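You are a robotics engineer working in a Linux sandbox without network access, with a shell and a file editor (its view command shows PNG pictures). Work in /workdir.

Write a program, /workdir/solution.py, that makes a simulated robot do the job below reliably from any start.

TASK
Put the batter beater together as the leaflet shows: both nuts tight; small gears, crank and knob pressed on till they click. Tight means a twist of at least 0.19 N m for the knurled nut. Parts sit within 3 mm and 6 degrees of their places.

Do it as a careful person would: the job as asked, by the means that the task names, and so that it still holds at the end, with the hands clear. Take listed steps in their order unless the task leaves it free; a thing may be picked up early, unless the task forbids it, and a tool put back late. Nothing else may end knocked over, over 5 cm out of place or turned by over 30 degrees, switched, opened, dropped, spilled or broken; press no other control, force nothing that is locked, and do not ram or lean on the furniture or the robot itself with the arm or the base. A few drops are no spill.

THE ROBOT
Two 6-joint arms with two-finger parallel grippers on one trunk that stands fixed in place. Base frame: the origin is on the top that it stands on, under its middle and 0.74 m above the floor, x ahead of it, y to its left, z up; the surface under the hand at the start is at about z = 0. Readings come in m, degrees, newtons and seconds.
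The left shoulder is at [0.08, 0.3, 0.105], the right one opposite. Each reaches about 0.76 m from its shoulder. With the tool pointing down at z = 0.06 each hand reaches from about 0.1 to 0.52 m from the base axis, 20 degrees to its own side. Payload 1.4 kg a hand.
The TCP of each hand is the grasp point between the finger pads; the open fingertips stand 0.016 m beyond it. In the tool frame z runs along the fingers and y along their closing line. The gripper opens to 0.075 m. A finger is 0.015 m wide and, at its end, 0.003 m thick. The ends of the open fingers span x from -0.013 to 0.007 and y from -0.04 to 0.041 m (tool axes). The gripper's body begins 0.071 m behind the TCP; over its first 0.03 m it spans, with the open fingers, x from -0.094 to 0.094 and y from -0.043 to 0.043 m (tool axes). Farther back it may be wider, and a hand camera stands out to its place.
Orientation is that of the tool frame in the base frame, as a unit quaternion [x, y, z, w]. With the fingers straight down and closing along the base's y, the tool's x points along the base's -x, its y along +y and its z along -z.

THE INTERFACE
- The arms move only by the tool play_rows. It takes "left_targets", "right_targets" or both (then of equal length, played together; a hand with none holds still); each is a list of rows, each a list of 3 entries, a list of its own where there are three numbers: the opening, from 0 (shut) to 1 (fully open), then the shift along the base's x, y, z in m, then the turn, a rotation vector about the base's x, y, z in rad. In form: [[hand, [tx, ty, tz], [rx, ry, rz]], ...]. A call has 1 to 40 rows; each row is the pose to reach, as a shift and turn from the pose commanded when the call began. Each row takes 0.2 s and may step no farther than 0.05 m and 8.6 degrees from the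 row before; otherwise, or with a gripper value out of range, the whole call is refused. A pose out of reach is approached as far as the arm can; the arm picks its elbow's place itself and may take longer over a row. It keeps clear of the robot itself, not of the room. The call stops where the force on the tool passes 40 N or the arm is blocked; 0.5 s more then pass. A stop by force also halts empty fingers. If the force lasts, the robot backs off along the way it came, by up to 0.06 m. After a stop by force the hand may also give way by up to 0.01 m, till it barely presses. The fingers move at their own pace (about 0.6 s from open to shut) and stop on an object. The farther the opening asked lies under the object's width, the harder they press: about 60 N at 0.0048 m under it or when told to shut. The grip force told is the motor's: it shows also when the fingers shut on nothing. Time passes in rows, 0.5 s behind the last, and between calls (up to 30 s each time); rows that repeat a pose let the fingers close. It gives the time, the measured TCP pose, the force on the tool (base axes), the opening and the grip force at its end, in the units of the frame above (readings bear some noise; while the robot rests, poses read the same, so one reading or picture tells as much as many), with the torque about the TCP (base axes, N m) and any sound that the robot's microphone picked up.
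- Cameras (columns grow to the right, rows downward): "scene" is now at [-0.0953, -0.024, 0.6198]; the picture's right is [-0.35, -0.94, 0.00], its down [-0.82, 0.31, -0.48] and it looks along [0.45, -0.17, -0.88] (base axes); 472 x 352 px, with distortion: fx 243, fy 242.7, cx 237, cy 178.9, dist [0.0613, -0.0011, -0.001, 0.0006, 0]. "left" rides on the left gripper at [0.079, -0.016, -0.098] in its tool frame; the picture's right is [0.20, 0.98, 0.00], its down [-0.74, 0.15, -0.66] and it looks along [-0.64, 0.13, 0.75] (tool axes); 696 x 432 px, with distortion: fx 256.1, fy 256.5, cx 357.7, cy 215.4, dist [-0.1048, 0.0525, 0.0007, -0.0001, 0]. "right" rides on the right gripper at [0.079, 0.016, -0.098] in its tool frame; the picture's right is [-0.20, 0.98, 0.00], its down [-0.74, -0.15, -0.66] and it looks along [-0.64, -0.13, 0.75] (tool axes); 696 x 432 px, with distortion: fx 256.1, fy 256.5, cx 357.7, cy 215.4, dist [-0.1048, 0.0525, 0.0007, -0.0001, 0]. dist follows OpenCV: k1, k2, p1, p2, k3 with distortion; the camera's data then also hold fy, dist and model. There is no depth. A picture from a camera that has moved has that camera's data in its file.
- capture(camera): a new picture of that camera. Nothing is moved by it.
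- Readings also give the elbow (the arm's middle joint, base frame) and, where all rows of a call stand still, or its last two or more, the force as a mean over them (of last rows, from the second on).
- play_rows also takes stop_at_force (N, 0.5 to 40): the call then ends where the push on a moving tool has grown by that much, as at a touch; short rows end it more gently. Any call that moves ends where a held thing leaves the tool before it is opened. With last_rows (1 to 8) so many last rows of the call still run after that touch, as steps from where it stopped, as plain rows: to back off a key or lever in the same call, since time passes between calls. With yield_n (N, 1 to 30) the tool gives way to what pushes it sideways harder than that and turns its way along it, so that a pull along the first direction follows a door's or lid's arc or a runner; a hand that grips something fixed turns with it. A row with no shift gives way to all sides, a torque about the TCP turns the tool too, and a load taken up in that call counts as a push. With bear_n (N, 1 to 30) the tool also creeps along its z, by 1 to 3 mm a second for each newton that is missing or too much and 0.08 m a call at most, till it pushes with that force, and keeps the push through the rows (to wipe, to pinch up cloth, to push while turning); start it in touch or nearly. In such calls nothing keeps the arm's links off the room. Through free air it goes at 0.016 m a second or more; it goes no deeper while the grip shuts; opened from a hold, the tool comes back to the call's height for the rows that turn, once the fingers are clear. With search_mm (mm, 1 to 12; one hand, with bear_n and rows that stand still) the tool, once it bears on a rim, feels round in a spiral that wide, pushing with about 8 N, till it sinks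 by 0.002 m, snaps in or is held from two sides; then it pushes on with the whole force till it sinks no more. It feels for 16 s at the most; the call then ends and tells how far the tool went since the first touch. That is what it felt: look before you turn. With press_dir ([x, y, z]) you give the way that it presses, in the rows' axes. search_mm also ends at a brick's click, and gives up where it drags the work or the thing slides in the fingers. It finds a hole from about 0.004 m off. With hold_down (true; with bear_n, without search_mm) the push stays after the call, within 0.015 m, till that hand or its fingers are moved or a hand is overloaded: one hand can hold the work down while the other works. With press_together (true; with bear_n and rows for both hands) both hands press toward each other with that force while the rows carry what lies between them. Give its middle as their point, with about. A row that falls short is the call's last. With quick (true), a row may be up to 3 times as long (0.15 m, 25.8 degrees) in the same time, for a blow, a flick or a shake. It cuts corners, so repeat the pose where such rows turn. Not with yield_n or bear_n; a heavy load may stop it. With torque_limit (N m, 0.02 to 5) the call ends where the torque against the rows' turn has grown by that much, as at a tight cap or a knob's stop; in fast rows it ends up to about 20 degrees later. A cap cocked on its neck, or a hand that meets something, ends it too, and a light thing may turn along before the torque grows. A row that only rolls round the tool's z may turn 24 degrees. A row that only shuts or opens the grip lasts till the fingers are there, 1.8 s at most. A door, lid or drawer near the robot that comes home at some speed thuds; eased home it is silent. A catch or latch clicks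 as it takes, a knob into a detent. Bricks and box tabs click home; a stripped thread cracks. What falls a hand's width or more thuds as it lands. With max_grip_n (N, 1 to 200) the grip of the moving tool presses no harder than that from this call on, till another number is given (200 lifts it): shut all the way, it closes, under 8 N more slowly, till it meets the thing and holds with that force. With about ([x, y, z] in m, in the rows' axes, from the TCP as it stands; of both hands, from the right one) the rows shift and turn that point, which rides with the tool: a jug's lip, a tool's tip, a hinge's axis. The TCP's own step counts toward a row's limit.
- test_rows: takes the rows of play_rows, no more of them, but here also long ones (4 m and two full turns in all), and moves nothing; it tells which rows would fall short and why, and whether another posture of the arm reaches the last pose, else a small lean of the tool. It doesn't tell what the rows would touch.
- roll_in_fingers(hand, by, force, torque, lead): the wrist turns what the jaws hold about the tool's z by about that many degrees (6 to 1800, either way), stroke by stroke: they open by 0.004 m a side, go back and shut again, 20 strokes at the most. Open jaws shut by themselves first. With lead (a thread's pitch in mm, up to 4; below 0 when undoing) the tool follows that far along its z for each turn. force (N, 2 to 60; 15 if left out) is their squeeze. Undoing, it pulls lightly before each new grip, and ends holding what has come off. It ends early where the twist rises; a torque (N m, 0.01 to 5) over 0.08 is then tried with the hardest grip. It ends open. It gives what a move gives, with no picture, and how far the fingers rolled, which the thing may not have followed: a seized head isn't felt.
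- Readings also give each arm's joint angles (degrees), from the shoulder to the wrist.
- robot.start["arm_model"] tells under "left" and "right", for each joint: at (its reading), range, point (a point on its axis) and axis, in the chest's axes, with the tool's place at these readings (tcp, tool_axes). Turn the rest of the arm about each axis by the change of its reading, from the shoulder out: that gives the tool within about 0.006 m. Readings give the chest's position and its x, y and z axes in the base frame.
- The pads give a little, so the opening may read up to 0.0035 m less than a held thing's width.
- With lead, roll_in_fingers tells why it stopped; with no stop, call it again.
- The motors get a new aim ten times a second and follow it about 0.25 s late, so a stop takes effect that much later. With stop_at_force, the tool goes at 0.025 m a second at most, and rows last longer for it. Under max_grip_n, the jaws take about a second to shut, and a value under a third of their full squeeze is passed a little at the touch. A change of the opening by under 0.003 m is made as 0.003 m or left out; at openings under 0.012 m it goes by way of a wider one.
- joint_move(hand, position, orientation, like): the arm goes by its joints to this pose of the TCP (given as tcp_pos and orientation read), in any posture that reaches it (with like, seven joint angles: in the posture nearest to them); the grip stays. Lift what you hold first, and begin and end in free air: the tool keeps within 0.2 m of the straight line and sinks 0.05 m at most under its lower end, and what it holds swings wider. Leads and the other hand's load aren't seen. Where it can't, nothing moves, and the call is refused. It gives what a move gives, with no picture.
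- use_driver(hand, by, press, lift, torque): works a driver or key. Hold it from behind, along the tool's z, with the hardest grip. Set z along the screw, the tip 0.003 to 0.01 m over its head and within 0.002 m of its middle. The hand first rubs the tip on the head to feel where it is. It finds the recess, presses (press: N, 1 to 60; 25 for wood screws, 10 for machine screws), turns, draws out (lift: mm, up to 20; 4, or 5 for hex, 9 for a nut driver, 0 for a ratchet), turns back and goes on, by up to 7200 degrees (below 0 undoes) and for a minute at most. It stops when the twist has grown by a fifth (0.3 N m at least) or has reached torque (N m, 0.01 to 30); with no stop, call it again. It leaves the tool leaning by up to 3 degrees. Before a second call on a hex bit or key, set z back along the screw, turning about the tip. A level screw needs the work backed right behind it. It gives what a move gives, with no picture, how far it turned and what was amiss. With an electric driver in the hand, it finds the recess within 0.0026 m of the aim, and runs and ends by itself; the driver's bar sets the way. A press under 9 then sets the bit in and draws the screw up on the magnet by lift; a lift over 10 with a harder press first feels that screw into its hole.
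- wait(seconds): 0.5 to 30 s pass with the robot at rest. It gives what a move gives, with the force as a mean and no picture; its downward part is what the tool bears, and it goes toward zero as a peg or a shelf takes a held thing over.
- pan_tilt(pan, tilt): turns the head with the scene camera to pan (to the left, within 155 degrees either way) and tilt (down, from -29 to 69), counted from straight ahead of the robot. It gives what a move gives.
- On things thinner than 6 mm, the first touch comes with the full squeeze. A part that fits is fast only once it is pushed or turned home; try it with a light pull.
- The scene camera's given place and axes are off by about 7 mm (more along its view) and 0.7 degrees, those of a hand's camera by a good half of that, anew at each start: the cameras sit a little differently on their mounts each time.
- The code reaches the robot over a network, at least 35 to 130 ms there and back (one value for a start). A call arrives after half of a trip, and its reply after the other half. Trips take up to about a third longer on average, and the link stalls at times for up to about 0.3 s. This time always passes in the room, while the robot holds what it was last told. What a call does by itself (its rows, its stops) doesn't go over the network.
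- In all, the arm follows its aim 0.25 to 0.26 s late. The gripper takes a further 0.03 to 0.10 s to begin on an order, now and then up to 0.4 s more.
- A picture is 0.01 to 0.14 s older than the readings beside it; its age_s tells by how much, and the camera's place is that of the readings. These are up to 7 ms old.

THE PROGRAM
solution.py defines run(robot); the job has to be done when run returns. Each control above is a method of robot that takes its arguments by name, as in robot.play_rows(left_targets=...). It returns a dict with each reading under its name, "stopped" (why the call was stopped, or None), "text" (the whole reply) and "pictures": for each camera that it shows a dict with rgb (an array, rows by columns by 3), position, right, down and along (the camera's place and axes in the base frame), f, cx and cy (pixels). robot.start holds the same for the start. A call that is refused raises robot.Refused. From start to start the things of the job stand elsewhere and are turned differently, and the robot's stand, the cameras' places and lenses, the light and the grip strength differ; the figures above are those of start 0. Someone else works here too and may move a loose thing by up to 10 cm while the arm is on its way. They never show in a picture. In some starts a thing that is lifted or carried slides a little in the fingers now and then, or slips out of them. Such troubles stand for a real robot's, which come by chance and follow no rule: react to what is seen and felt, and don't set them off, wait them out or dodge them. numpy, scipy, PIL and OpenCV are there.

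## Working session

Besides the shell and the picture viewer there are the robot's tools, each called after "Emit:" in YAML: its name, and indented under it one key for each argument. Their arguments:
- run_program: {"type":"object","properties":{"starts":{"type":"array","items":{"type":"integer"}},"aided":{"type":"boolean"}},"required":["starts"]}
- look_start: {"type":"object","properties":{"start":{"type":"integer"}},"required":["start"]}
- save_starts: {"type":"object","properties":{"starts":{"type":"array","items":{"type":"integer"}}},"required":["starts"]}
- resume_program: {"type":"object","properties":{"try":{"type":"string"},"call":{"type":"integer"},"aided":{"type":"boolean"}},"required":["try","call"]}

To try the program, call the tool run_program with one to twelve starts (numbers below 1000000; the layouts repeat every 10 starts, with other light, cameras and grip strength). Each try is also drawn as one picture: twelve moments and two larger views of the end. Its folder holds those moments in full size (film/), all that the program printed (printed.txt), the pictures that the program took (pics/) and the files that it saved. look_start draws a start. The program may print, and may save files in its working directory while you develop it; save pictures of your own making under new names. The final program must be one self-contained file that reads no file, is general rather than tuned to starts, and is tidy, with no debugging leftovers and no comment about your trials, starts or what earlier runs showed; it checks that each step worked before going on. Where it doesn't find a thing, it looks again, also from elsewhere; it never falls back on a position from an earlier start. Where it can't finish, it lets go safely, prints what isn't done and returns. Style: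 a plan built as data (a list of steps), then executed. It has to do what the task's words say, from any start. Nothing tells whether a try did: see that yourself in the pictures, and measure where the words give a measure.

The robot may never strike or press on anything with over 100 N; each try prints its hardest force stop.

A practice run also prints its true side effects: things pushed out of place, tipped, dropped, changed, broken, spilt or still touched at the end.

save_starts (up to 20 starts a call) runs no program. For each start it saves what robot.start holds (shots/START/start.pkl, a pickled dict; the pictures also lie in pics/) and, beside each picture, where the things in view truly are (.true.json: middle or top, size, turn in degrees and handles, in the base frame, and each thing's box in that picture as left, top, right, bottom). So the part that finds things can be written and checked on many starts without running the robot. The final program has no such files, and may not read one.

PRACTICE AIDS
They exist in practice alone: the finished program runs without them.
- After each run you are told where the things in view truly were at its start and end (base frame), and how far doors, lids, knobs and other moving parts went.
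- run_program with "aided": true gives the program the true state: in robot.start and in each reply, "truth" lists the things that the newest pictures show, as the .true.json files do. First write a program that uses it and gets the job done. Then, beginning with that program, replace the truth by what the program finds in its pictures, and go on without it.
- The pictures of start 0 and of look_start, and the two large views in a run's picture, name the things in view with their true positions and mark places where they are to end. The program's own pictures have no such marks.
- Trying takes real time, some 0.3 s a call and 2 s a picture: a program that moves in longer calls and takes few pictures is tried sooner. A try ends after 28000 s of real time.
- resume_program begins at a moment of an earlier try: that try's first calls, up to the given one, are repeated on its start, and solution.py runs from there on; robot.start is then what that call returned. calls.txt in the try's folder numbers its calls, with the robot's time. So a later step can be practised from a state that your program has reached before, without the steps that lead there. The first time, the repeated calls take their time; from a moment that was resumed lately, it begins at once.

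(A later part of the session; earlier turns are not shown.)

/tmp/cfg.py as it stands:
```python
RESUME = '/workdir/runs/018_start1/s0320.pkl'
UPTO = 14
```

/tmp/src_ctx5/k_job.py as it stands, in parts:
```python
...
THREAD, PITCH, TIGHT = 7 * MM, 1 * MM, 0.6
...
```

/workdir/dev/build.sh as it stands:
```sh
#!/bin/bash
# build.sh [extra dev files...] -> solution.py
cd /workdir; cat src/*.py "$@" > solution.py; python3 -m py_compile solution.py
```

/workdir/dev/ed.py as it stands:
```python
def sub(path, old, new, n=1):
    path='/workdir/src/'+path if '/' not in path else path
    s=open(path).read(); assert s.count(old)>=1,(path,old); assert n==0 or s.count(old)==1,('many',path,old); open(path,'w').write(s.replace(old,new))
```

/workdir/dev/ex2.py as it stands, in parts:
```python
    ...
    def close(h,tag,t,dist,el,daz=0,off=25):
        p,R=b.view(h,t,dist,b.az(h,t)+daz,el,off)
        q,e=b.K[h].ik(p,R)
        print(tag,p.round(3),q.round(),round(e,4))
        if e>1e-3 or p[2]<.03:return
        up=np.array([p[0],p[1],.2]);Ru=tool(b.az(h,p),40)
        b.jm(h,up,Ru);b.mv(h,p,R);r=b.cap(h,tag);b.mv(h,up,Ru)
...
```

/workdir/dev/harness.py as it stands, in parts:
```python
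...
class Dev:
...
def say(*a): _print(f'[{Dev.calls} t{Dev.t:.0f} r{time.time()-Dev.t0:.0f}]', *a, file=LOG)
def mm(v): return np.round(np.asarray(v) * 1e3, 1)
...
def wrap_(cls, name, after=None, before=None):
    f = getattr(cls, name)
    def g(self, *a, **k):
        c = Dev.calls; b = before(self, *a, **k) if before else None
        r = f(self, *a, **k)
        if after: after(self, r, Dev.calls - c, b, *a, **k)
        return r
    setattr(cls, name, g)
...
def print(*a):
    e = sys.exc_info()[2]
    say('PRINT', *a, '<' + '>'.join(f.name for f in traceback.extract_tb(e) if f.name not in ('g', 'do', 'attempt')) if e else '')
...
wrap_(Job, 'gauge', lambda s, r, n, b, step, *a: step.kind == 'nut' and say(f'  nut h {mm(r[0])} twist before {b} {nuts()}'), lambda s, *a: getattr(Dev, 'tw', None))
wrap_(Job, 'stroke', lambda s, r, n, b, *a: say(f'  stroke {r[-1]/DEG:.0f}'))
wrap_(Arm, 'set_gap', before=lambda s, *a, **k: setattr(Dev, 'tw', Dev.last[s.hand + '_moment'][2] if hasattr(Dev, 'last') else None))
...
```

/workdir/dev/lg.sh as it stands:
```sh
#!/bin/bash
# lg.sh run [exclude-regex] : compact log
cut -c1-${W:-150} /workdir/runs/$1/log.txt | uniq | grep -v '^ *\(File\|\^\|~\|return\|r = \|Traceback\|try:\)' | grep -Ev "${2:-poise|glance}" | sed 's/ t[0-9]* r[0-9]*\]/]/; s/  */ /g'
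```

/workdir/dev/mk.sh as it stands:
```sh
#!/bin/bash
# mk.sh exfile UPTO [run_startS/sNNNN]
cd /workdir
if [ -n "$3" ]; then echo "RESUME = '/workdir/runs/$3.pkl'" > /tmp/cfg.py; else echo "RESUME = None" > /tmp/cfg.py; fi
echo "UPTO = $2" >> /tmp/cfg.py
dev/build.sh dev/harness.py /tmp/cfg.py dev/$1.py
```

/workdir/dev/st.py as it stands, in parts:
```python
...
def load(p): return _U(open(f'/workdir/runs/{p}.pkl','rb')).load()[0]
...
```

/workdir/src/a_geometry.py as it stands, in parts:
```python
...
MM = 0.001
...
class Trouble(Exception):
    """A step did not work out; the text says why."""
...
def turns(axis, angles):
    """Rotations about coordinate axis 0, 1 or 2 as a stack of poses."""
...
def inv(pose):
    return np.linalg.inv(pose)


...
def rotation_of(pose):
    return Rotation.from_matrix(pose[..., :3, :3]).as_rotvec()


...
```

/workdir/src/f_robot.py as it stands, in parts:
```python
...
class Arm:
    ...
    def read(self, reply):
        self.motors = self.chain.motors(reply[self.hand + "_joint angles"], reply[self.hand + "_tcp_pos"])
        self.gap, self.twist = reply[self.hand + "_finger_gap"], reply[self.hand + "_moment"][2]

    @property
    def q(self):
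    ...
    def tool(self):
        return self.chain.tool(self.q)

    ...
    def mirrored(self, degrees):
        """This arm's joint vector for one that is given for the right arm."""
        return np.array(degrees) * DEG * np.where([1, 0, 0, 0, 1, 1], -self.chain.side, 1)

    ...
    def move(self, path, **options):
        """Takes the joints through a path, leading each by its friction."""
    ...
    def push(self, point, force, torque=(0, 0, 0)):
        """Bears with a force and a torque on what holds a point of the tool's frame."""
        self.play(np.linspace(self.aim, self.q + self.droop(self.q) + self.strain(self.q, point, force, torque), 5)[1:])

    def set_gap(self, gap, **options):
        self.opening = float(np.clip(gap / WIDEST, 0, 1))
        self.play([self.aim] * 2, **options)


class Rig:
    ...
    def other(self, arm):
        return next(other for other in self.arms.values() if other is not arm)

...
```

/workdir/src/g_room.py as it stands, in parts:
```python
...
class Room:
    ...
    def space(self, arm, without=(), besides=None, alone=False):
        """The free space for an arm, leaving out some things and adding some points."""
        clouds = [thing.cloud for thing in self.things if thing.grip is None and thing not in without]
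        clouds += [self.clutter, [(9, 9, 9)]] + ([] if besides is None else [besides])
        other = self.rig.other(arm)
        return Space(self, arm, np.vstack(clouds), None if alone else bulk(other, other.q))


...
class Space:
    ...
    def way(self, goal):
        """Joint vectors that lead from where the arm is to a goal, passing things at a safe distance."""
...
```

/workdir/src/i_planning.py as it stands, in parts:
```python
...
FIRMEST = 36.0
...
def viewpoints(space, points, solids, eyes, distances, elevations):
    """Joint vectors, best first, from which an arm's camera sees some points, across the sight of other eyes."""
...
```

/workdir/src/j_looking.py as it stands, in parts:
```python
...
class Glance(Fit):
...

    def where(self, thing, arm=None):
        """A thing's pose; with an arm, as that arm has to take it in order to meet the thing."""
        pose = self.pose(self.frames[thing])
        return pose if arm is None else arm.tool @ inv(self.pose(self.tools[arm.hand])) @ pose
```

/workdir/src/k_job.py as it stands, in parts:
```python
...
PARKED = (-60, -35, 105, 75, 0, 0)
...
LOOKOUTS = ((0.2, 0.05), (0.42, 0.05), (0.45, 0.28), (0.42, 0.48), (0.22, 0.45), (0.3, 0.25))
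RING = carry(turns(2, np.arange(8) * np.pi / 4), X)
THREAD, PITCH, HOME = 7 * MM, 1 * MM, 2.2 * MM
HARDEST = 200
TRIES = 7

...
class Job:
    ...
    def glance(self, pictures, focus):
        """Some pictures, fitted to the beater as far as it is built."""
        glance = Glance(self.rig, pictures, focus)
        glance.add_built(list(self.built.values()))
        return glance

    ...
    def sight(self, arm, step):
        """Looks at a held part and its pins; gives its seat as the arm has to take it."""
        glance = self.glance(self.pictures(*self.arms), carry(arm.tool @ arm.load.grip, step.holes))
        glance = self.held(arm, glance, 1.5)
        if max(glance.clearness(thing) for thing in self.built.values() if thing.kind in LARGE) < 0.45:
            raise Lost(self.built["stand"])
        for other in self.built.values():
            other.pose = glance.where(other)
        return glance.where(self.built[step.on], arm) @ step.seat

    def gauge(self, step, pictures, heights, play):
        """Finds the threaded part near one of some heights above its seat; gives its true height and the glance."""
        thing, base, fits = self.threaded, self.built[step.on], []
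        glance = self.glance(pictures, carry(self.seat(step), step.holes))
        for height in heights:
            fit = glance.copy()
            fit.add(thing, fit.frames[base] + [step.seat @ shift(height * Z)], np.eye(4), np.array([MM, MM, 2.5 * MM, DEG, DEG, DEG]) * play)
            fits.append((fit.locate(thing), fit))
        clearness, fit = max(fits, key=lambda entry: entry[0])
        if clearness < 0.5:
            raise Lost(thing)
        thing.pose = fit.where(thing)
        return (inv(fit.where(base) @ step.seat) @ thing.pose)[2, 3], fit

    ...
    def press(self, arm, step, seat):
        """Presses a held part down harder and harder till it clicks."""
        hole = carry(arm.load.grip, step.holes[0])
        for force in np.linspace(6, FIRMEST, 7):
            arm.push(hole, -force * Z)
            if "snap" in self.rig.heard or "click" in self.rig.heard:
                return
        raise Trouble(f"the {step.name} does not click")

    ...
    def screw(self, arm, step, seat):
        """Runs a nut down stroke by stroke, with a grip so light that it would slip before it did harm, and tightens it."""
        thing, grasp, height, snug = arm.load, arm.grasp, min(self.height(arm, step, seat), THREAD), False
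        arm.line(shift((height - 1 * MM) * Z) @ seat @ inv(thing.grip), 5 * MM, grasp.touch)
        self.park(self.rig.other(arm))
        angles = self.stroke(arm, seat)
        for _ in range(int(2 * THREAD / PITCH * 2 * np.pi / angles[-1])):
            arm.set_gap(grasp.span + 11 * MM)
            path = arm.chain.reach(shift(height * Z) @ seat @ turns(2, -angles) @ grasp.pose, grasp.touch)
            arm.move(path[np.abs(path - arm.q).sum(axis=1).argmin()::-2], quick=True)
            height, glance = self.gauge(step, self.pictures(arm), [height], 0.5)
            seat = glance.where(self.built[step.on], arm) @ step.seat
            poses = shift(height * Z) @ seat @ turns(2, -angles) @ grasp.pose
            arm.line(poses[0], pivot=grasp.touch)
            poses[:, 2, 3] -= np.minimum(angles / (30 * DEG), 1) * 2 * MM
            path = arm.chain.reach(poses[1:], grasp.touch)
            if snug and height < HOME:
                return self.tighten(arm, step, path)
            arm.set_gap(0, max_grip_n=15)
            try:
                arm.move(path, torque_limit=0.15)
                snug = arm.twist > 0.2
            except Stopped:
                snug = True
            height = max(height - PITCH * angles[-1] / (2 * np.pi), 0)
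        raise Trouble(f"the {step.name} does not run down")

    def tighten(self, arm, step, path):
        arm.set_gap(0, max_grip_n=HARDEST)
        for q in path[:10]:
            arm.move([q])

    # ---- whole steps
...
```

```bash
cd /workdir; W=210 dev/lg.sh 023_start1 'poise|glance|nut h [2-7]|dip|SAVED'
```

```text
[320] STEP cover
[320] TAKE cover left p30 w50.0 c1.0 at [504.4 152.5 20.9] up 1.00
[331] took gap 49.6 N 60.1 off [-2.4 -0. 0.3] [-0.2 0. 0.2]
[344] height 18.5 of 23.8 [ 1.1 -0.9 17.7] [-0.4 0.5 -0.1]
[345] height 2.0 of 23.8 [0.6 0.8 1.6] [ 0. -0.3 0. ]
[346] push [-0. -0. -2.] () moved [-0.2 1.4 -0.4] F [-0.5, -0.2, 1.0] M [0.14, 0.01, -0.05]
[350] CHECK cover True [-0.6 0.2 0.1] [-0.4 -0. -0.2] cover[319, -69, 144]y-87.0t1
[350] STEP first nut
[350] TAKE nut right p20 w24.3 c2.4 at [ 427.1 -491.6 5.9] up 1.00
[363] took gap 23.6 N 59.5 off [-0.9 0. -2. ] [ 0.1 -0.3 0. ]
[375] height 8.9 of 16.4 [-1.1 0.4 8.9] [-1.2 -0.7 -0.1]
[378] stroke 135
[465] nut h 1.7 twist before 0.02 z82 y-88.0 t0 z155 y-168.0 t0
[471] nut h 1.3 twist before 0.07 z82 y-88.0 t0 z154 y61.0 t0
[477] nut h 1.0 twist before 0.06 z82 y-88.0 t0 z154 y-72.0 t0
[480] TEXT play_rows stopped in row 5 (right hand): the torque grew by the amount asked; the commanded pose is now the measured one
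[481] TEXT play_rows 
[483] nut h 1.0 twist before -0.03 z82 y-88.0 t0 z154 y-100.0 t0
[486] T shut grip 60.3 gap 23.2 Mz 0.07 F [-1.6, -1.9, 0.7] hand 0.1 lag [ 0.31 0.45 -0.6 -0.7 0.6 0.79] z82 y-88.0 t0 z154 y-100.0 t0
[488] T 0 grip 59.5 gap 23.2 Mz 0.18 F [4.4, 0.9, 1.3] hand -6.2 lag [ 0.53 -0.8 0.51 -0.84 1.14 2.22] z82 y-88.0 t0 z154 y-106.0 t0
[490] T 1 grip 60.3 gap 23.2 Mz 0.25 F [3.3, -0.8, 2.1] hand -13.2 lag [ 0.51 -0.75 0.53 -0.91 1.2 2.65] z82 y-88.0 t0 z154 y-113.0 t0
[492] T 2 grip 60.0 gap 23.2 Mz 0.2 F [2.2, -0.4, 2.2] hand -20.8 lag [ 0.37 -0.75 0.66 -0.96 1.03 2.41] z82 y-88.0 t0 z154 y-121.0 t0
[494] T 3 grip 60.4 gap 23.2 Mz 0.32 F [1.9, -0.8, 0.0] hand -28.2 lag [ 0.42 -0.35 0.33 -0.57 1.16 2.53] z82 y-88.0 t0 z154 y-128.0 t0
[496] T 4 grip 59.9 gap 23.2 Mz 0.28 F [0.4, -2.7, 5.8] hand -35.4 lag [ 0.33 0.59 0.7 -0.86 1.16 2.77] z82 y-88.0 t0 z154 y-135.0 t0
[498] T 5 grip 59.2 gap 23.2 Mz 0.33 F [2.6, -0.4, 2.7] hand -42.5 lag [ 0.29 -0.34 0.28 -0.38 1.17 3.07] z82 y-88.0 t0 z154 y-142.0 t0
[500] T 6 grip 59.3 gap 23.2 Mz 0.44 F [-2.0, -4.2, -1.0] hand -49.7 lag [ 0.22 0.95 -0.77 0.79 1.17 3.37] z82 y-88.0 t0 z154 y-149.0 t0
[502] T 7 grip 59.7 gap 23.2 Mz 0.51 F [-0.6, -1.0, -1.3] hand -56.7 lag [ 0.35 1.01 -0.82 0.98 1.42 3.95] z82 y-88.0 t0 z154 y-156.0 t0
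[504] T 8 grip 59.9 gap 23.2 Mz 0.69 F [-1.8, -1.2, -1.0] hand -63.8 lag [ 0.21 0.94 -0.79 1.03 1.19 4.3 ] z82 y-88.0 t0 z154 y-163.0 t0
[505] push [0. 0. 0.] () moved [0.2 1.5 0.8] F [1.9, 0.9, 1.6] M [0.17, 0.06, 0.03]
[509] T shut grip 60.0 gap 23.2 Mz 0.0 F [-2.0, -0.8, 0.5] hand 0.7 lag [-0.07 0.37 -0.46 0.15 -0.05 0.48] z82 y-88.0 t0 z154 y-163.0 t0
[511] T 0 grip 59.7 gap 23.2 Mz 0.46 F [3.8, -0.5, 1.4] hand -4.2 lag [ 0.23 -0.65 0.28 -0.83 0.97 4.03] z82 y-88.0 t0 z154 y-163.0 t0
[513] T 1 grip 60.2 gap 23.4 Mz 0.77 F [4.4, 0.0, 2.1] hand -10.8 lag [ 0.17 -0.6 0.31 -0.79 1.21 4.85] z82 y-88.0 t0 z154 y-168.0 t0
[515] T 2 grip 60.0 gap 23.6 Mz 0.59 F [4.3, -0.1, 1.3] hand -18.5 lag [ 0.05 -0.57 0.37 -0.53 1.13 4.38] z82 y-88.0 t0 z154 y-171.0 t0
[517] T 3 grip 60.3 gap 23.8 Mz 0.37 F [2.8, -0.4, 2.0] hand -27.2 lag [ 0.25 -0.49 0.37 -0.25 1.27 3.33] z82 y-88.0 t0 z154 y-171.0 t0
[519] T 4 grip 60.1 gap 23.4 Mz 0.24 F [2.4, -0.1, 1.5] hand -35.8 lag [ 0.24 -0.21 0.42 -0.25 1.05 2.28] z82 y-88.0 t0 z154 y-171.0 t0
[521] T 5 grip 60.0 gap 23.2 Mz 0.51 F [0.8, -1.2, 1.8] hand -41.4 lag [0.16 0.48 0.57 0.26 1.26 4.08] z82 y-88.0 t0 z154 y-171.0 t0
[523] T 6 grip 60.1 gap 23.6 Mz 0.6 F [2.3, -2.7, 2.9] hand -48.3 lag [0.12 0.44 0.68 0.89 1.32 4.62] z82 y-88.0 t0 z154 y-171.0 t0
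[525] T 7 grip 59.7 gap 23.8 Mz 0.39 F [-0.1, -2.1, 1.4] hand -56.9 lag [0.27 0.59 0.44 1.11 1.23 3.73] z82 y-88.0 t0 z154 y-172.0 t0
[527] T 8 grip 60.0 gap 23.4 Mz 0.28 F [-2.5, -3.1, 0.4] hand -65.6 lag [ 0.34 0.84 -0.91 1.45 1.07 2.59] z82 y-88.0 t0 z154 y-172.0 t0
[528] push [-0. -0. -2.] () moved [ 0.6 -0.1 0.9] F [0.0, 1.7, 2.7] M [-0.15, -0.04, -0.08]
[532] nut h -0.1 twist before -0.08 z82 y-88.0 t0 z154 y-172.0 t0
[532] CHECK first nut True [-1. -0. -0.1] [0.3 0.5 0.1] nut[323, -161, 154]y-172.0t0
[532] STEP second nut
[532] TAKE nut right p30 w24.3 c3.0 at [ 196.8 -368.5 6. ] up 1.00
[539] TEXT play_rows right hand out of reach, approached as far as the arm can: row 4 (row 4: the arm would meet the robot's body; short by 0.003 m and 1.0 degrees)
[539] STEP second nut
[539] TAKE nut right p20 w24.3 c3.9 at [ 197.3 -366.7 6.2] up 1.00
[540] TEXT play_rows 
[549] took gap 23.8 N 60.1 off [-0.2 0.1 -0.6] [ 0.3 -0.2 -0. ]
[567] height 11.2 of 16.4 [-0.6 0.6 11.2] [-0.6 -0.5 -0. ]
[570] stroke 105
[675] nut h 1.9 twist before 0.02 z82 y-88.0 t0 z154 y-171.0 t0 z155 y135.0 t0
[681] nut h 1.7 twist before 0.06 z82 y-88.0 t0 z154 y-171.0 t0 z155 y31.0 t0
[687] nut h 1.5 twist before 0.03 z82 y-88.0 t0 z154 y-171.0 t0 z155 y-73.0 t0
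[693] nut h 1.1 twist before 0.1 z82 y-88.0 t0 z154 y-171.0 t0 z154 y-177.0 t0
[696] TEXT play_rows stopped in row 13 (right hand): the torque grew by the amount asked; the commanded pose is now the measured one
[697] TEXT play_rows 
[699] nut h 0.7 twist before -0.01 z82 y-88.0 t0 z154 y-171.0 t0 z154 y95.0 t0
[702] T shut grip 60.3 gap 23.2 Mz -0.04 F [-1.7, -1.2, -0.1] hand 0.3 lag [-0.06 0.93 -1.17 0.61 0.1 -0.21] z82 y-88.0 t0 z154 y-171.0 t0 z154 y95.0 t0
[704] T 0 grip 59.8 gap 23.2 Mz 0.17 F [1.8, 1.3, 5.5] hand -6.2 lag [-0.01 0.79 0.23 -0.9 1.35 1.47] z82 y-88.0 t0 z154 y-171.0 t0 z154 y88.0 t0
[706] T 1 grip 60.0 gap 23.2 Mz 0.21 F [0.7, 1.3, 5.6] hand -13.1 lag [ 0. 0.6 0.63 -1.37 1.52 2.14] z82 y-88.0 t0 z154 y-171.0 t0 z154 y81.0 t0
[708] T 2 grip 60.6 gap 23.2 Mz 0.25 F [1.6, 1.5, 8.3] hand -20.7 lag [-0. 0.78 0.46 -1.15 1.59 1.95] z82 y-88.0 t0 z154 y-171.0 t0 z154 y74.0 t0
[710] T 3 grip 60.4 gap 23.2 Mz 0.26 F [-0.8, -1.0, 1.2] hand -27.8 lag [-0.06 0.56 -0.14 -1.58 1.63 2.22] z82 y-88.0 t0 z154 y-171.0 t0 z154 y67.0 t0
[712] T 4 grip 59.7 gap 23.2 Mz 0.28 F [-0.7, 1.6, 4.1] hand -35.1 lag [ 0.01 0.32 0.26 -1.83 1.78 2.53] z82 y-88.0 t0 z154 y-171.0 t0 z154 y60.0 t0
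[714] T 5 grip 60.2 gap 23.2 Mz 0.31 F [-0.1, 0.7, 3.3] hand -42.2 lag [-0.02 0.38 0.22 -1.68 1.85 2.83] z82 y-88.0 t0 z154 y-171.0 t0 z154 y52.0 t0
[716] T 6 grip 59.5 gap 23.2 Mz 0.37 F [0.0, -0.1, 1.0] hand -49.0 lag [-0.08 0.58 -0.21 -0.06 1.94 3.4 ] z82 y-88.0 t0 z154 y-171.0 t0 z154 y46.0 t0
[718] T 7 grip 60.2 gap 23.2 Mz 0.34 F [-0.8, 0.8, 0.6] hand -56.1 lag [-0.12 1.04 -0.91 0.66 1.85 3.89] z82 y-88.0 t0 z154 y-171.0 t0 z154 y39.0 t0
[720] T 8 grip 59.8 gap 23.2 Mz 0.67 F [0.3, 0.3, 1.7] hand -63.1 lag [-0.22 0.97 -0.8 0.69 1.87 4.25] z82 y-88.0 t0 z154 y-171.0 t0 z154 y32.0 t0
[721] push [-0. -0. -2.] () moved [1. 0.1 0.8] F [1.0, 4.6, 4.3] M [-0.46, -0.06, 0.05]
[725] nut h 1.0 twist before 0.05 z82 y-88.0 t0 z154 y-171.0 t0 z154 y32.0 t0
[725] CHECK second nut True [ 0.5 -0.6 1. ] [ 0.7 0. -0.1] nut[323, -161, 154]y-171.0t0 nut[315, 23, 154]y32.0t0
[725] STEP crank
[725] TAKE crank right p50 w5.8 c6.0 at [ 294.6 -287.4 17.7] up 0.03
[735] took gap 5.7 N 60.4 off [-0.6 0.1 2.2] [0.6 0.2 0.4]
[737] PUT DOWN [189.9 -42. 0. ] [ 0. 0. 154.3]
[742] push [-0. -0. -2.] () moved [0.8 0. 0.1] F [0.3, -0.2, 2.3] M [-0.06, 0.03, -0.01]
[744] TAKE crank right p-20 w21.4 c2.2 at [165. -30. 14.9] up 1.00
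[752] took gap 19.9 N 60.0 off [ 0.5 -0. 1.6] [-0.1 0.2 0.6]
[765] height 3.3 of 9.2 [-0.6 0.7 3.3] [-0.9 0.2 0.2]
[766] push [-0. -0. -6.] () moved [ 0.8 -1. -1. ] F [1.3, 1.2, 6.3] M [0.07, -0.04, -0.01]
[767] push [ -0. -0. -11.] () moved [-1.7 0.8 0.2] F [-0.9, -0.5, 9.1] M [0.32, -0.04, 0.04]
[768] push [ -0. -0. -16.] () moved [-0. 1.2 0.5] F [0.4, 0.2, 14.3] M [0.33, 0.12, -0.02]
[769] push [ -0. -0. -21.] () moved [ 0.6 -0.7 0.1] F [0.3, 0.1, 19.1] M [0.16, 0.1, -0.02]
[770] TEXT play_rows heard: snap
[770] push [ -0. -0. -26.] () moved [-1.5 0.6 -3.3] F [-0.4, 0.9, 22.5] M [0.27, -0.04, -0.06]
[770] height -0.2 of 9.2 [-1.8 -0.9 -0.2] [-1.5 0.5 0.6]
[771] TEXT play_rows 
[771] push [-0. -0. -2.] () moved [ 0.8 -0.2 1.3] F [-1.1, -0.8, -0.3] M [0.08, -0.02, -0.04]
[775] CHECK crank True [0.2 0.3 1. ] [-1. 0.1 0.7] arm[325, -97, 170]y-79.0t0
[775] STEP knob
[775] TAKE knob right p-50 w25.4 c2.9 at [ 268.7 -397.2 19.2] up 0.11
[785] took gap 24.1 N 60.2 off [-1.8 0.1 -1. ] [ 0.3 -0.1 0.3]
[800] height 15.8 of 18.7 [-0.3 2.3 15.8] [ 0.3 -1.7 0.3]
[801] rub () off [-0.4 0.3 -0.6]
[801] height 11.1 of 18.7 [-0.2 -0.5 11.1] [-0.1 -0.1 0. ]
[802] push [-0. -0. -6.] () moved [-2.7 -0. -3.4] F [0.4, -0.8, 4.5] M [-0.02, -0.08, -0.01]
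[803] push [ -0. -0. -11.] () moved [ 0.2 -1. -0.1] F [1.5, -1.0, 6.8] M [0.01, -0.18, -0.01]
[804] push [ -0. -0. -16.] () moved [ 0.7 -2.7 -0.4] F [-0.3, -0.6, 12.4] M [0.2, -0.14, -0.07]
[805] push [ -0. -0. -21.] () moved [-0.7 1. -0.6] F [1.0, -2.1, 17.0] M [0.1, -0.2, -0.01]
[806] push [ -0. -0. -26.] () moved [ 0.5 -1.8 -3. ] F [1.2, -1.2, 21.3] M [0.1, -0.25, -0.04]
[807] push [ -0. -0. -31.] () moved [-0.2 0.2 -0.2] F [1.4, -2.8, 25.2] M [0.06, -0.27, -0.06]
[808] push [ -0. -0. -36.] () moved [-0. -0.9 -3.5] F [1.8, -3.7, 27.3] M [0.15, -0.39, -0.1]
[808] PRINT knob: the knob does not click <fasten>press
[809] push [-0. -0. -2.] () moved [-0.4 0.1 -0.6] F [-1.3, -0.1, 0.4] M [0.04, 0.05, -0.01]
[811] STEP knob
[813] CHECK knob True [ 0.6 -4.3 1.5] [ 0.3 1. -4.8] knob[326, -127, 188]y157.0t0
[813] TAKE knob right p30 w25.4 c1.2 at [ 322.8 -130.3 190.4] up 1.00
[824] took gap 24.5 N 60.0 off [ 0.4 -0. -0.3] [-0.1 -0. -0. ]
[829] push [-0. -0. -6.] () moved [-0.1 -0.6 -0.2] F [-1.0, 0.1, 6.2] M [0.13, -0.06, -0.07]
[830] push [ -0. -0. -11.] () moved [ 0.3 -1.2 -0.7] F [-0.7, -0.9, 8.2] M [0.21, -0.03, 0.0]
[831] push [ -0. -0. -16.] () moved [-1. 0.1 -0.2] F [-0.8, -0.4, 14.3] M [0.39, -0.05, 0.0]
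[832] push [ -0. -0. -21.] () moved [-1.3 -0.9 -2.6] F [0.4, -1.1, 18.8] M [0.43, -0.1, -0.03]
[833] push [ -0. -0. -26.] () moved [ 1.5 -1.3 -2.5] F [0.2, -0.5, 23.0] M [0.39, -0.07, -0.03]
[834] TEXT play_rows heard: snap
[834] push [ -0. -0. -31.] () moved [-0.2 0.3 -1. ] F [0.5, 0.7, 24.0] M [0.33, -0.29, -0.08]
[834] height -5.5 of 18.7 [ 3.5 -0.8 -5.6] [ 0.7 1.7 -1. ]
[835] TEXT play_rows 
[835] push [-0. -0. -2.] () moved [-0.8 2.5 4.3] F [0.0, -0.7, 6.5] M [0.11, 0.08, 0.04]
[839] CHECK knob True [-0.3 -0. 0.4] [ 1.5 0.6 -0.6] knob[325, -126, 187]y157.0t0
```

```bash
cd /workdir; grep "STEP\|stroke\|T shut\|PRINT" runs/023_start1/log.txt | cut -c1-110; grep glance runs/023_start1/log.txt | awk '{print $5,$6}' | uniq -c | awk '{printf "%s:%s ", $2,$3}' | cut -c1-1500; grep -B3 -A3 "out of reach" runs/023_start1/log.txt | cut -c1-160
```

```text
[320 t0 r1] STEP cover
[350 t742 r107] STEP first nut
[378 t795 r218]   stroke 135
[486 t1013 r911] T shut grip 60.3 gap 23.2 Mz 0.07 F [-1.6, -1.9, 0.7] hand 0.1 lag [ 0.31  0.45 -0.6  -0.7   
[509 t1028 r973] T shut grip 60.0 gap 23.2 Mz 0.0 F [-2.0, -0.8, 0.5] hand 0.7 lag [-0.07  0.37 -0.46  0.15 -0
[532 t1040 r1029] STEP second nut
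[539 t1052 r1047] PRINT second nut: the right arm fell short <fetch>take>dip>play>play
[539 t1052 r1047] STEP second nut
[570 t1107 r1156]   stroke 105
[702 t1353 r2018] T shut grip 60.3 gap 23.2 Mz -0.04 F [-1.7, -1.2, -0.1] hand 0.3 lag [-0.06  0.93 -1.17  0.6
[725 t1365 r2096] STEP crank
[775 t1487 r2463] STEP knob
[808 t1554 r2656] PRINT knob: the knob does not click <fasten>press
[811 t1559 r2671] STEP knob
cover:1.22 cover:0.92 cover:1.09 cover:1.06 cover:1.14 nut:0.94 nut:1.08 nut:1.00 nut:1.02 nut:1.18 nut:1.07 nut:1.11 nut:1.07 nut:1.04 nut:1.06 nut:1.05 nut:1.06 nut:0.96 nut:1.04 nut:0.98 nut:1.02 nut:0.99 nut:0.90 nut:1.03 nut:0.95 nut:0.96 nut:0.99 nut:0.93 nut:0.87 nut:1.09 nut:1.05 nut:1.01 nut:1.02 nut:1.06 nut:0.99 nut:1.04 nut:1.05 nut:1.02 nut:1.07 nut:1.04 nut:1.07 nut:1.01 nut:0.91 nut:0.93 nut:0.89 nut:0.80 nut:0.82 nut:0.81 nut:0.84 nut:0.82 nut:1.02 crank:1.28 crank:1.36 crank:1.08 crank:1.50 crank:1.46 crank:1.47 crank:1.37 knob:1.05 knob:1.03 knob:1.44 knob:1.20 knob:1.05 knob:1.17 knob:1.19 knob:1.18 
[532 t1040 r1030] TAKE nut right p30 w24.3 c3.0 at [ 196.8 -368.5    6. ] up 1.00
[536 t1046 r1039]   glance nut 0.93 moved [0.5 1.8 0.2] [ 0.3 -1.2  0. ] cams r[-0.5  0.  -0.8] | 
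[538 t1051 r1045]   poise 1x miss 10.5 -> 0.7 h [8.9] bias [-0.05  0.07 -0.04 -0.12  0.    0.32]
[539 t1052 r1047] TEXT play_rows right hand out of reach, approached as far as the arm can: row 4 (row 4: the arm would meet the robot's body; short by 0.003 m 
[539 t1052 r1047] PRINT second nut: the right arm fell short <fetch>take>dip>play>play
[539 t1052 r1047] STEP second nut
[539 t1052 r1047] TAKE nut right p20 w24.3 c3.9 at [ 197.3 -366.7    6.2] up 1.00
```

View /workdir/runs/023_start1/film.png

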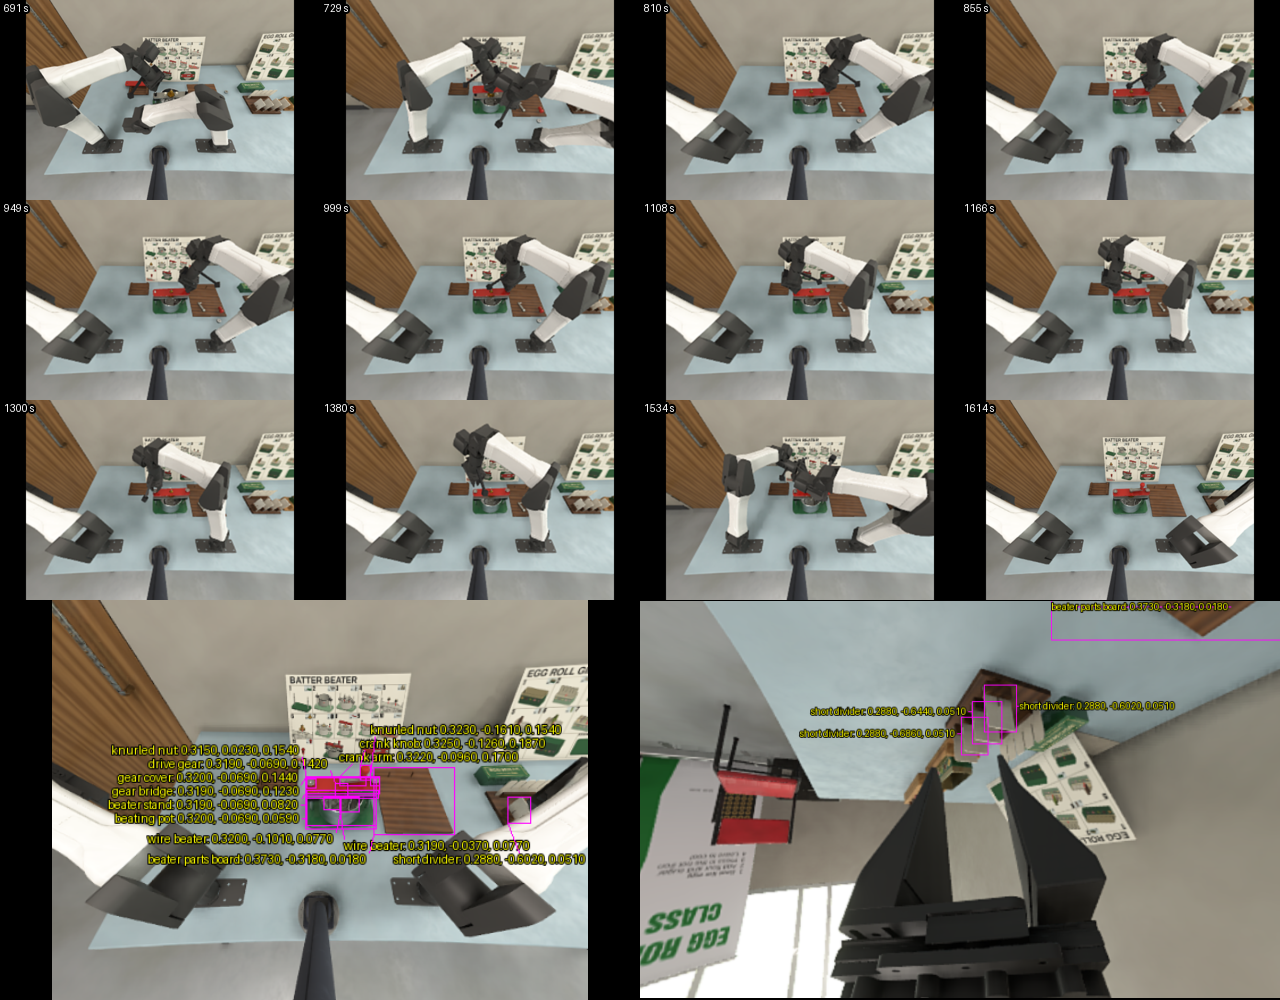

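```bash
cd /workdir
PYTHONPATH=dev python3 - <<'E'
from ed import sub
k='k_job.py'
sub(k,'''            if snug and height < HOME:
                return self.tighten(arm, step, path)
            arm.set_gap(0, max_grip_n=15)
            try:
                arm.move(path, torque_limit=0.15)
                snug = arm.twist > 0.2
            except Stopped:
                snug = True
            height = max(height - PITCH * angles[-1] / (2 * np.pi), 0)
        raise Trouble(f"the {step.name} does not run down")

    def tighten(self, arm, step, path):
        arm.set_gap(0, max_grip_n=HARDEST)
        for q in path[:10]:
            arm.move([q])
''','''            if height < HOME and (snug or height > before - 0.1 * MM):
                if self.tighten(arm, path):
                    return
            else:
                snug = not self.run_down(arm, path)
            before, height = height, max(height - PITCH * angles[-1] / (2 * np.pi), 0)
        raise Trouble(f"the {step.name} does not get tight")

    def run_down(self, arm, path):
        """Turns a nut with a grip so light that it would slip before it did harm; tells whether it ran freely."""
        arm.set_gap(0, max_grip_n=15)
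        try:
            arm.move(path, torque_limit=0.15)
        except Stopped:
            return False
        return arm.twist < 0.2

    def tighten(self, arm, path):
        """Turns a nut a little at a time with the hardest grip; tells whether the twist got high enough."""
        arm.set_gap(0, max_grip_n=HARDEST)
        twists = [0]
        for q in path:
            arm.move([q])
            twists.append(arm.twist)
            if np.mean(twists[-2:]) > TIGHT:
                return True
        return False
''')
sub(k,'''        """Runs a nut down stroke by stroke, with a grip so light that it would slip before it did harm, and tightens it."""
        thing, grasp, height, snug = arm.load, arm.grasp, min(self.height(arm, step, seat), THREAD), False
''','''        """Runs a nut down stroke by stroke, looking at it before each, and tightens it."""
        thing, grasp, snug = arm.load, arm.grasp, False
        height, before = min(self.height(arm, step, seat), THREAD), np.inf
''')
sub(k,'''        for force in np.linspace(6, FIRMEST, 7):
            arm.push(hole, -force * Z)
            if "snap" in self.rig.heard or "click" in self.rig.heard:
                return
''','''        for force in (6, 11, 16, 21, 26, 30, 33, 36, 39, 39, 39):
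            arm.push(hole, -force * Z)
            if "snap" in self.rig.heard or "click" in self.rig.heard:
                return
            if arm.force > 34:
                break
''')
sub(k,'THREAD, PITCH, HOME = 7 * MM, 1 * MM, 2.2 * MM\n','THREAD, PITCH, HOME = 7 * MM, 1 * MM, 2.2 * MM\nTIGHT = 0.36\n')
sub('f_robot.py','''reply[self.hand + "_moment"][2]
''','''reply[self.hand + "_moment"][2]
        self.force = np.linalg.norm(reply[self.hand + "_contact_force"])
''')
sub(k,'''        for other in self.built.values():
            other.pose = glance.where(other)
        return glance.where(self.built[step.on], arm) @ step.seat
''','''        glance.update(self.built.values())
        return glance.where(self.built[step.on], arm) @ step.seat
''')
sub(k,'''        thing.pose = fit.where(thing)
        return (inv(fit.where(base)''','''        fit.update([thing, *self.built.values()])
        return (inv(fit.where(base)''')
sub('j_looking.py','''    def where(self, thing, arm=None):''','''    def update(self, things):
        """Hands the fitted poses to some things; the crank may have swung on its shaft."""
        for thing in things:
            thing.pose = self.where(thing)
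            if thing.kind == "crank" and thing.base:
                thing.seat = thing.seat @ turns(2, rotation_of(inv(self.where(thing.base) @ thing.seat) @ thing.pose)[2])

    def where(self, thing, arm=None):''')
h='/workdir/dev/harness.py'
sub(h,"wrap_(Job, 'stroke',","wrap_(Job, 'tighten', lambda s, r, n, b, arm, path: say('  TIGHTEN', r, n, 'calls, last', arm.twist, 'gap', mm(arm.gap)))\nwrap_(Job, 'stroke',")
E
sed -n '/def thread/,/def stroke/p' src/k_job.py
```

```text
    def thread(self, arm, step):
        """Brings a held part's holes onto the tips of their pins; gives its seat as the arm has to take it."""
        thing, middle = arm.load, step.holes.mean(axis=0)
        over = shift((step.travel + 1.5 * HOVER) * Z)
        self.go(arm, arm.chain.reach(over @ self.seat(step) @ inv(thing.grip), carry(thing.grip, middle)))
        self.watch(self.rig.other(arm), step, step.travel)
        for feeling in FEELING:
            for look in range(3):
                seat = self.sight(arm, step)
                pose, holes = shift((step.travel - 1 * MM) * Z) @ seat @ inv(thing.grip), carry(thing.grip, step.holes)
                if look and arm.miss(pose, holes) < 1.3 * MM:
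                    break
                arm.poise(pose, holes, 0.9 * MM)
            pivot = carry(thing.grip, middle)
            arm.dip(pivot, carry(seat, middle)[2] + step.travel - 8 * MM)
            for offset in feeling:
                if self.height(arm, step, seat) < step.travel - step.bite:
                    break
                arm.rub(shift(offset) @ pose, pivot)
            if self.height(arm, step, seat) < step.travel - step.bite and self.astray(arm, step, seat) < 4.5 * MM:
                return seat
            arm.line(over @ seat @ inv(thing.grip), pivot=pivot)
        raise Trouble(f"the {step.name} does not go onto its pins")

    def lower(self, arm, step, seat):
        """Slides a held part down its pins till it rests, and rubs it on where it catches."""
        grip, catches = arm.load.grip, 0
        pivot, height = carry(grip, step.holes.mean(axis=0)), self.height(arm, step, seat)
        while height > 2.5 * MM:
            aim = max(height - 22 * MM, -5 * MM)
            arm.line(shift(aim * Z) @ seat @ inv(grip), 5 * MM, pivot)
            height = self.height(arm, step, seat)
            while height > aim + 7.5 * MM:
                if catches == 6:
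                    return
                catches += 1
                depth = (5 if step.twist else 3 + 2.5 * catches) * MM
                arm.rub(shift((height - depth) * Z) @ seat @ inv(grip), pivot, step.twist * (-1) ** catches)
                height, before = self.height(arm, step, seat), height
                if height < before - 2.5 * MM:
                    break

    def press(self, arm, step, seat):
        """Presses a held part down harder and harder till it clicks."""
        hole = carry(arm.load.grip, step.holes[0])
        for force in (6, 11, 16, 21, 26, 30, 33, 36, 39, 39, 39):
            arm.push(hole, -force * Z)
            if "snap" in self.rig.heard or "click" in self.rig.heard:
                return
            if arm.force > 34:
                break
        raise Trouble(f"the {step.name} does not click")

    def stroke(self, arm, seat):
```

```bash
cd /workdir; cat >> dev/harness.py <<'E'
import fcntl, ctypes, gc
def _slot(*a):
    while True:
        for k in range(4):
            f = open(f'/tmp/slot{k}', 'a')
            try: fcntl.flock(f, fcntl.LOCK_EX | fcntl.LOCK_NB); Dev.slot = f; return
            except OSError: f.close()
        import select; select.select([], [], [], 1)
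def _free(*a):
    gc.collect(); ctypes.CDLL('libc.so.6').malloc_trim(0)
    if getattr(Dev, 'slot', None): Dev.slot.close(); Dev.slot = None
wrap_(Calibration, '__init__', before=_slot); wrap_(Job, 'survey', _free); wrap_(Job, 'look_for', _free)
E
dev/mk.sh ex10 14; python3 - <<'E'
import sys; sys.path.insert(0,'/workdir/dev')
from st import *
job=load('018_start1/s0320'); room=job.room; room.unseen=0.114; room.missed=[]
t=time.time()
for arm in job.rig.arms.values():
    for a in job.rig.arms.values(): a.aim=a.motors=a.mirrored(PARKED)
    for (x,y),d in [(l,.3) for l in LOOKOUTS]+[((.43,.49),.19),((.2,.0),.19),((.3,-.3),.19)]:
        spot=np.array([x,arm.chain.side*y,0]); v=viewpoints(room.space(arm),spot+.4*d*RING,[],[],(d,d+.12),(45,85))
        print(arm.hand,spot,len(v),len(v) and mm((arm.chain.tool(v[0])@arm.chain.mount)[:3,3]), len(v) and room.space(arm).way(v[0]) is not None)
print(time.time()-t)
E
```

```text
left [0.2  0.05 0.  ] 120 [223.6 260.5 241.7] True
left [0.42 0.05 0.  ] 120 [232.2 152.1 242.8] True
left [0.45 0.28 0.  ] 120 [280.7 423.  229.7] True
left [0.42 0.48 0.  ] 120 [292.5 317.9 239. ] True
left [0.22 0.45 0.  ] 120 [ 87.7 280.1 219.4] True
left [0.3  0.25 0.  ] 120 [286.9 459.2 216.8] True
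left [0.43 0.49 0.  ] 45 [300.3 606.3 199.9] True
left [0.2 0.  0. ] 11 [105.3 158.9 191.3] True
left [ 0.3 -0.3  0. ] 29 [ 281.9 -138.9  174.5] True
right [ 0.2  -0.05  0.  ] 120 [  52.7 -212.2  231.1] True
right [ 0.42 -0.05  0.  ] 120 [ 321.7 -265.8  251.9] True
right [ 0.45 -0.28  0.  ] 120 [ 236.8 -241.7  248.4] True
right [ 0.42 -0.48  0.  ] 120 [ 228.  -410.8  235.8] True
right [ 0.22 -0.45  0.  ] 120 [  37.7 -409.9  243.6] True
right [ 0.3  -0.25  0.  ] 120 [ 139.7 -373.9  249.2] True
right [ 0.43 -0.49  0.  ] 36 [ 256.4 -434.6  183. ] True
right [ 0.2 -0.   0. ] 6 [ 152.2 -160.7  222.6] True
right [0.3 0.3 0. ] 33 [225.7 136.  199.4] True
18.98834466934204
```

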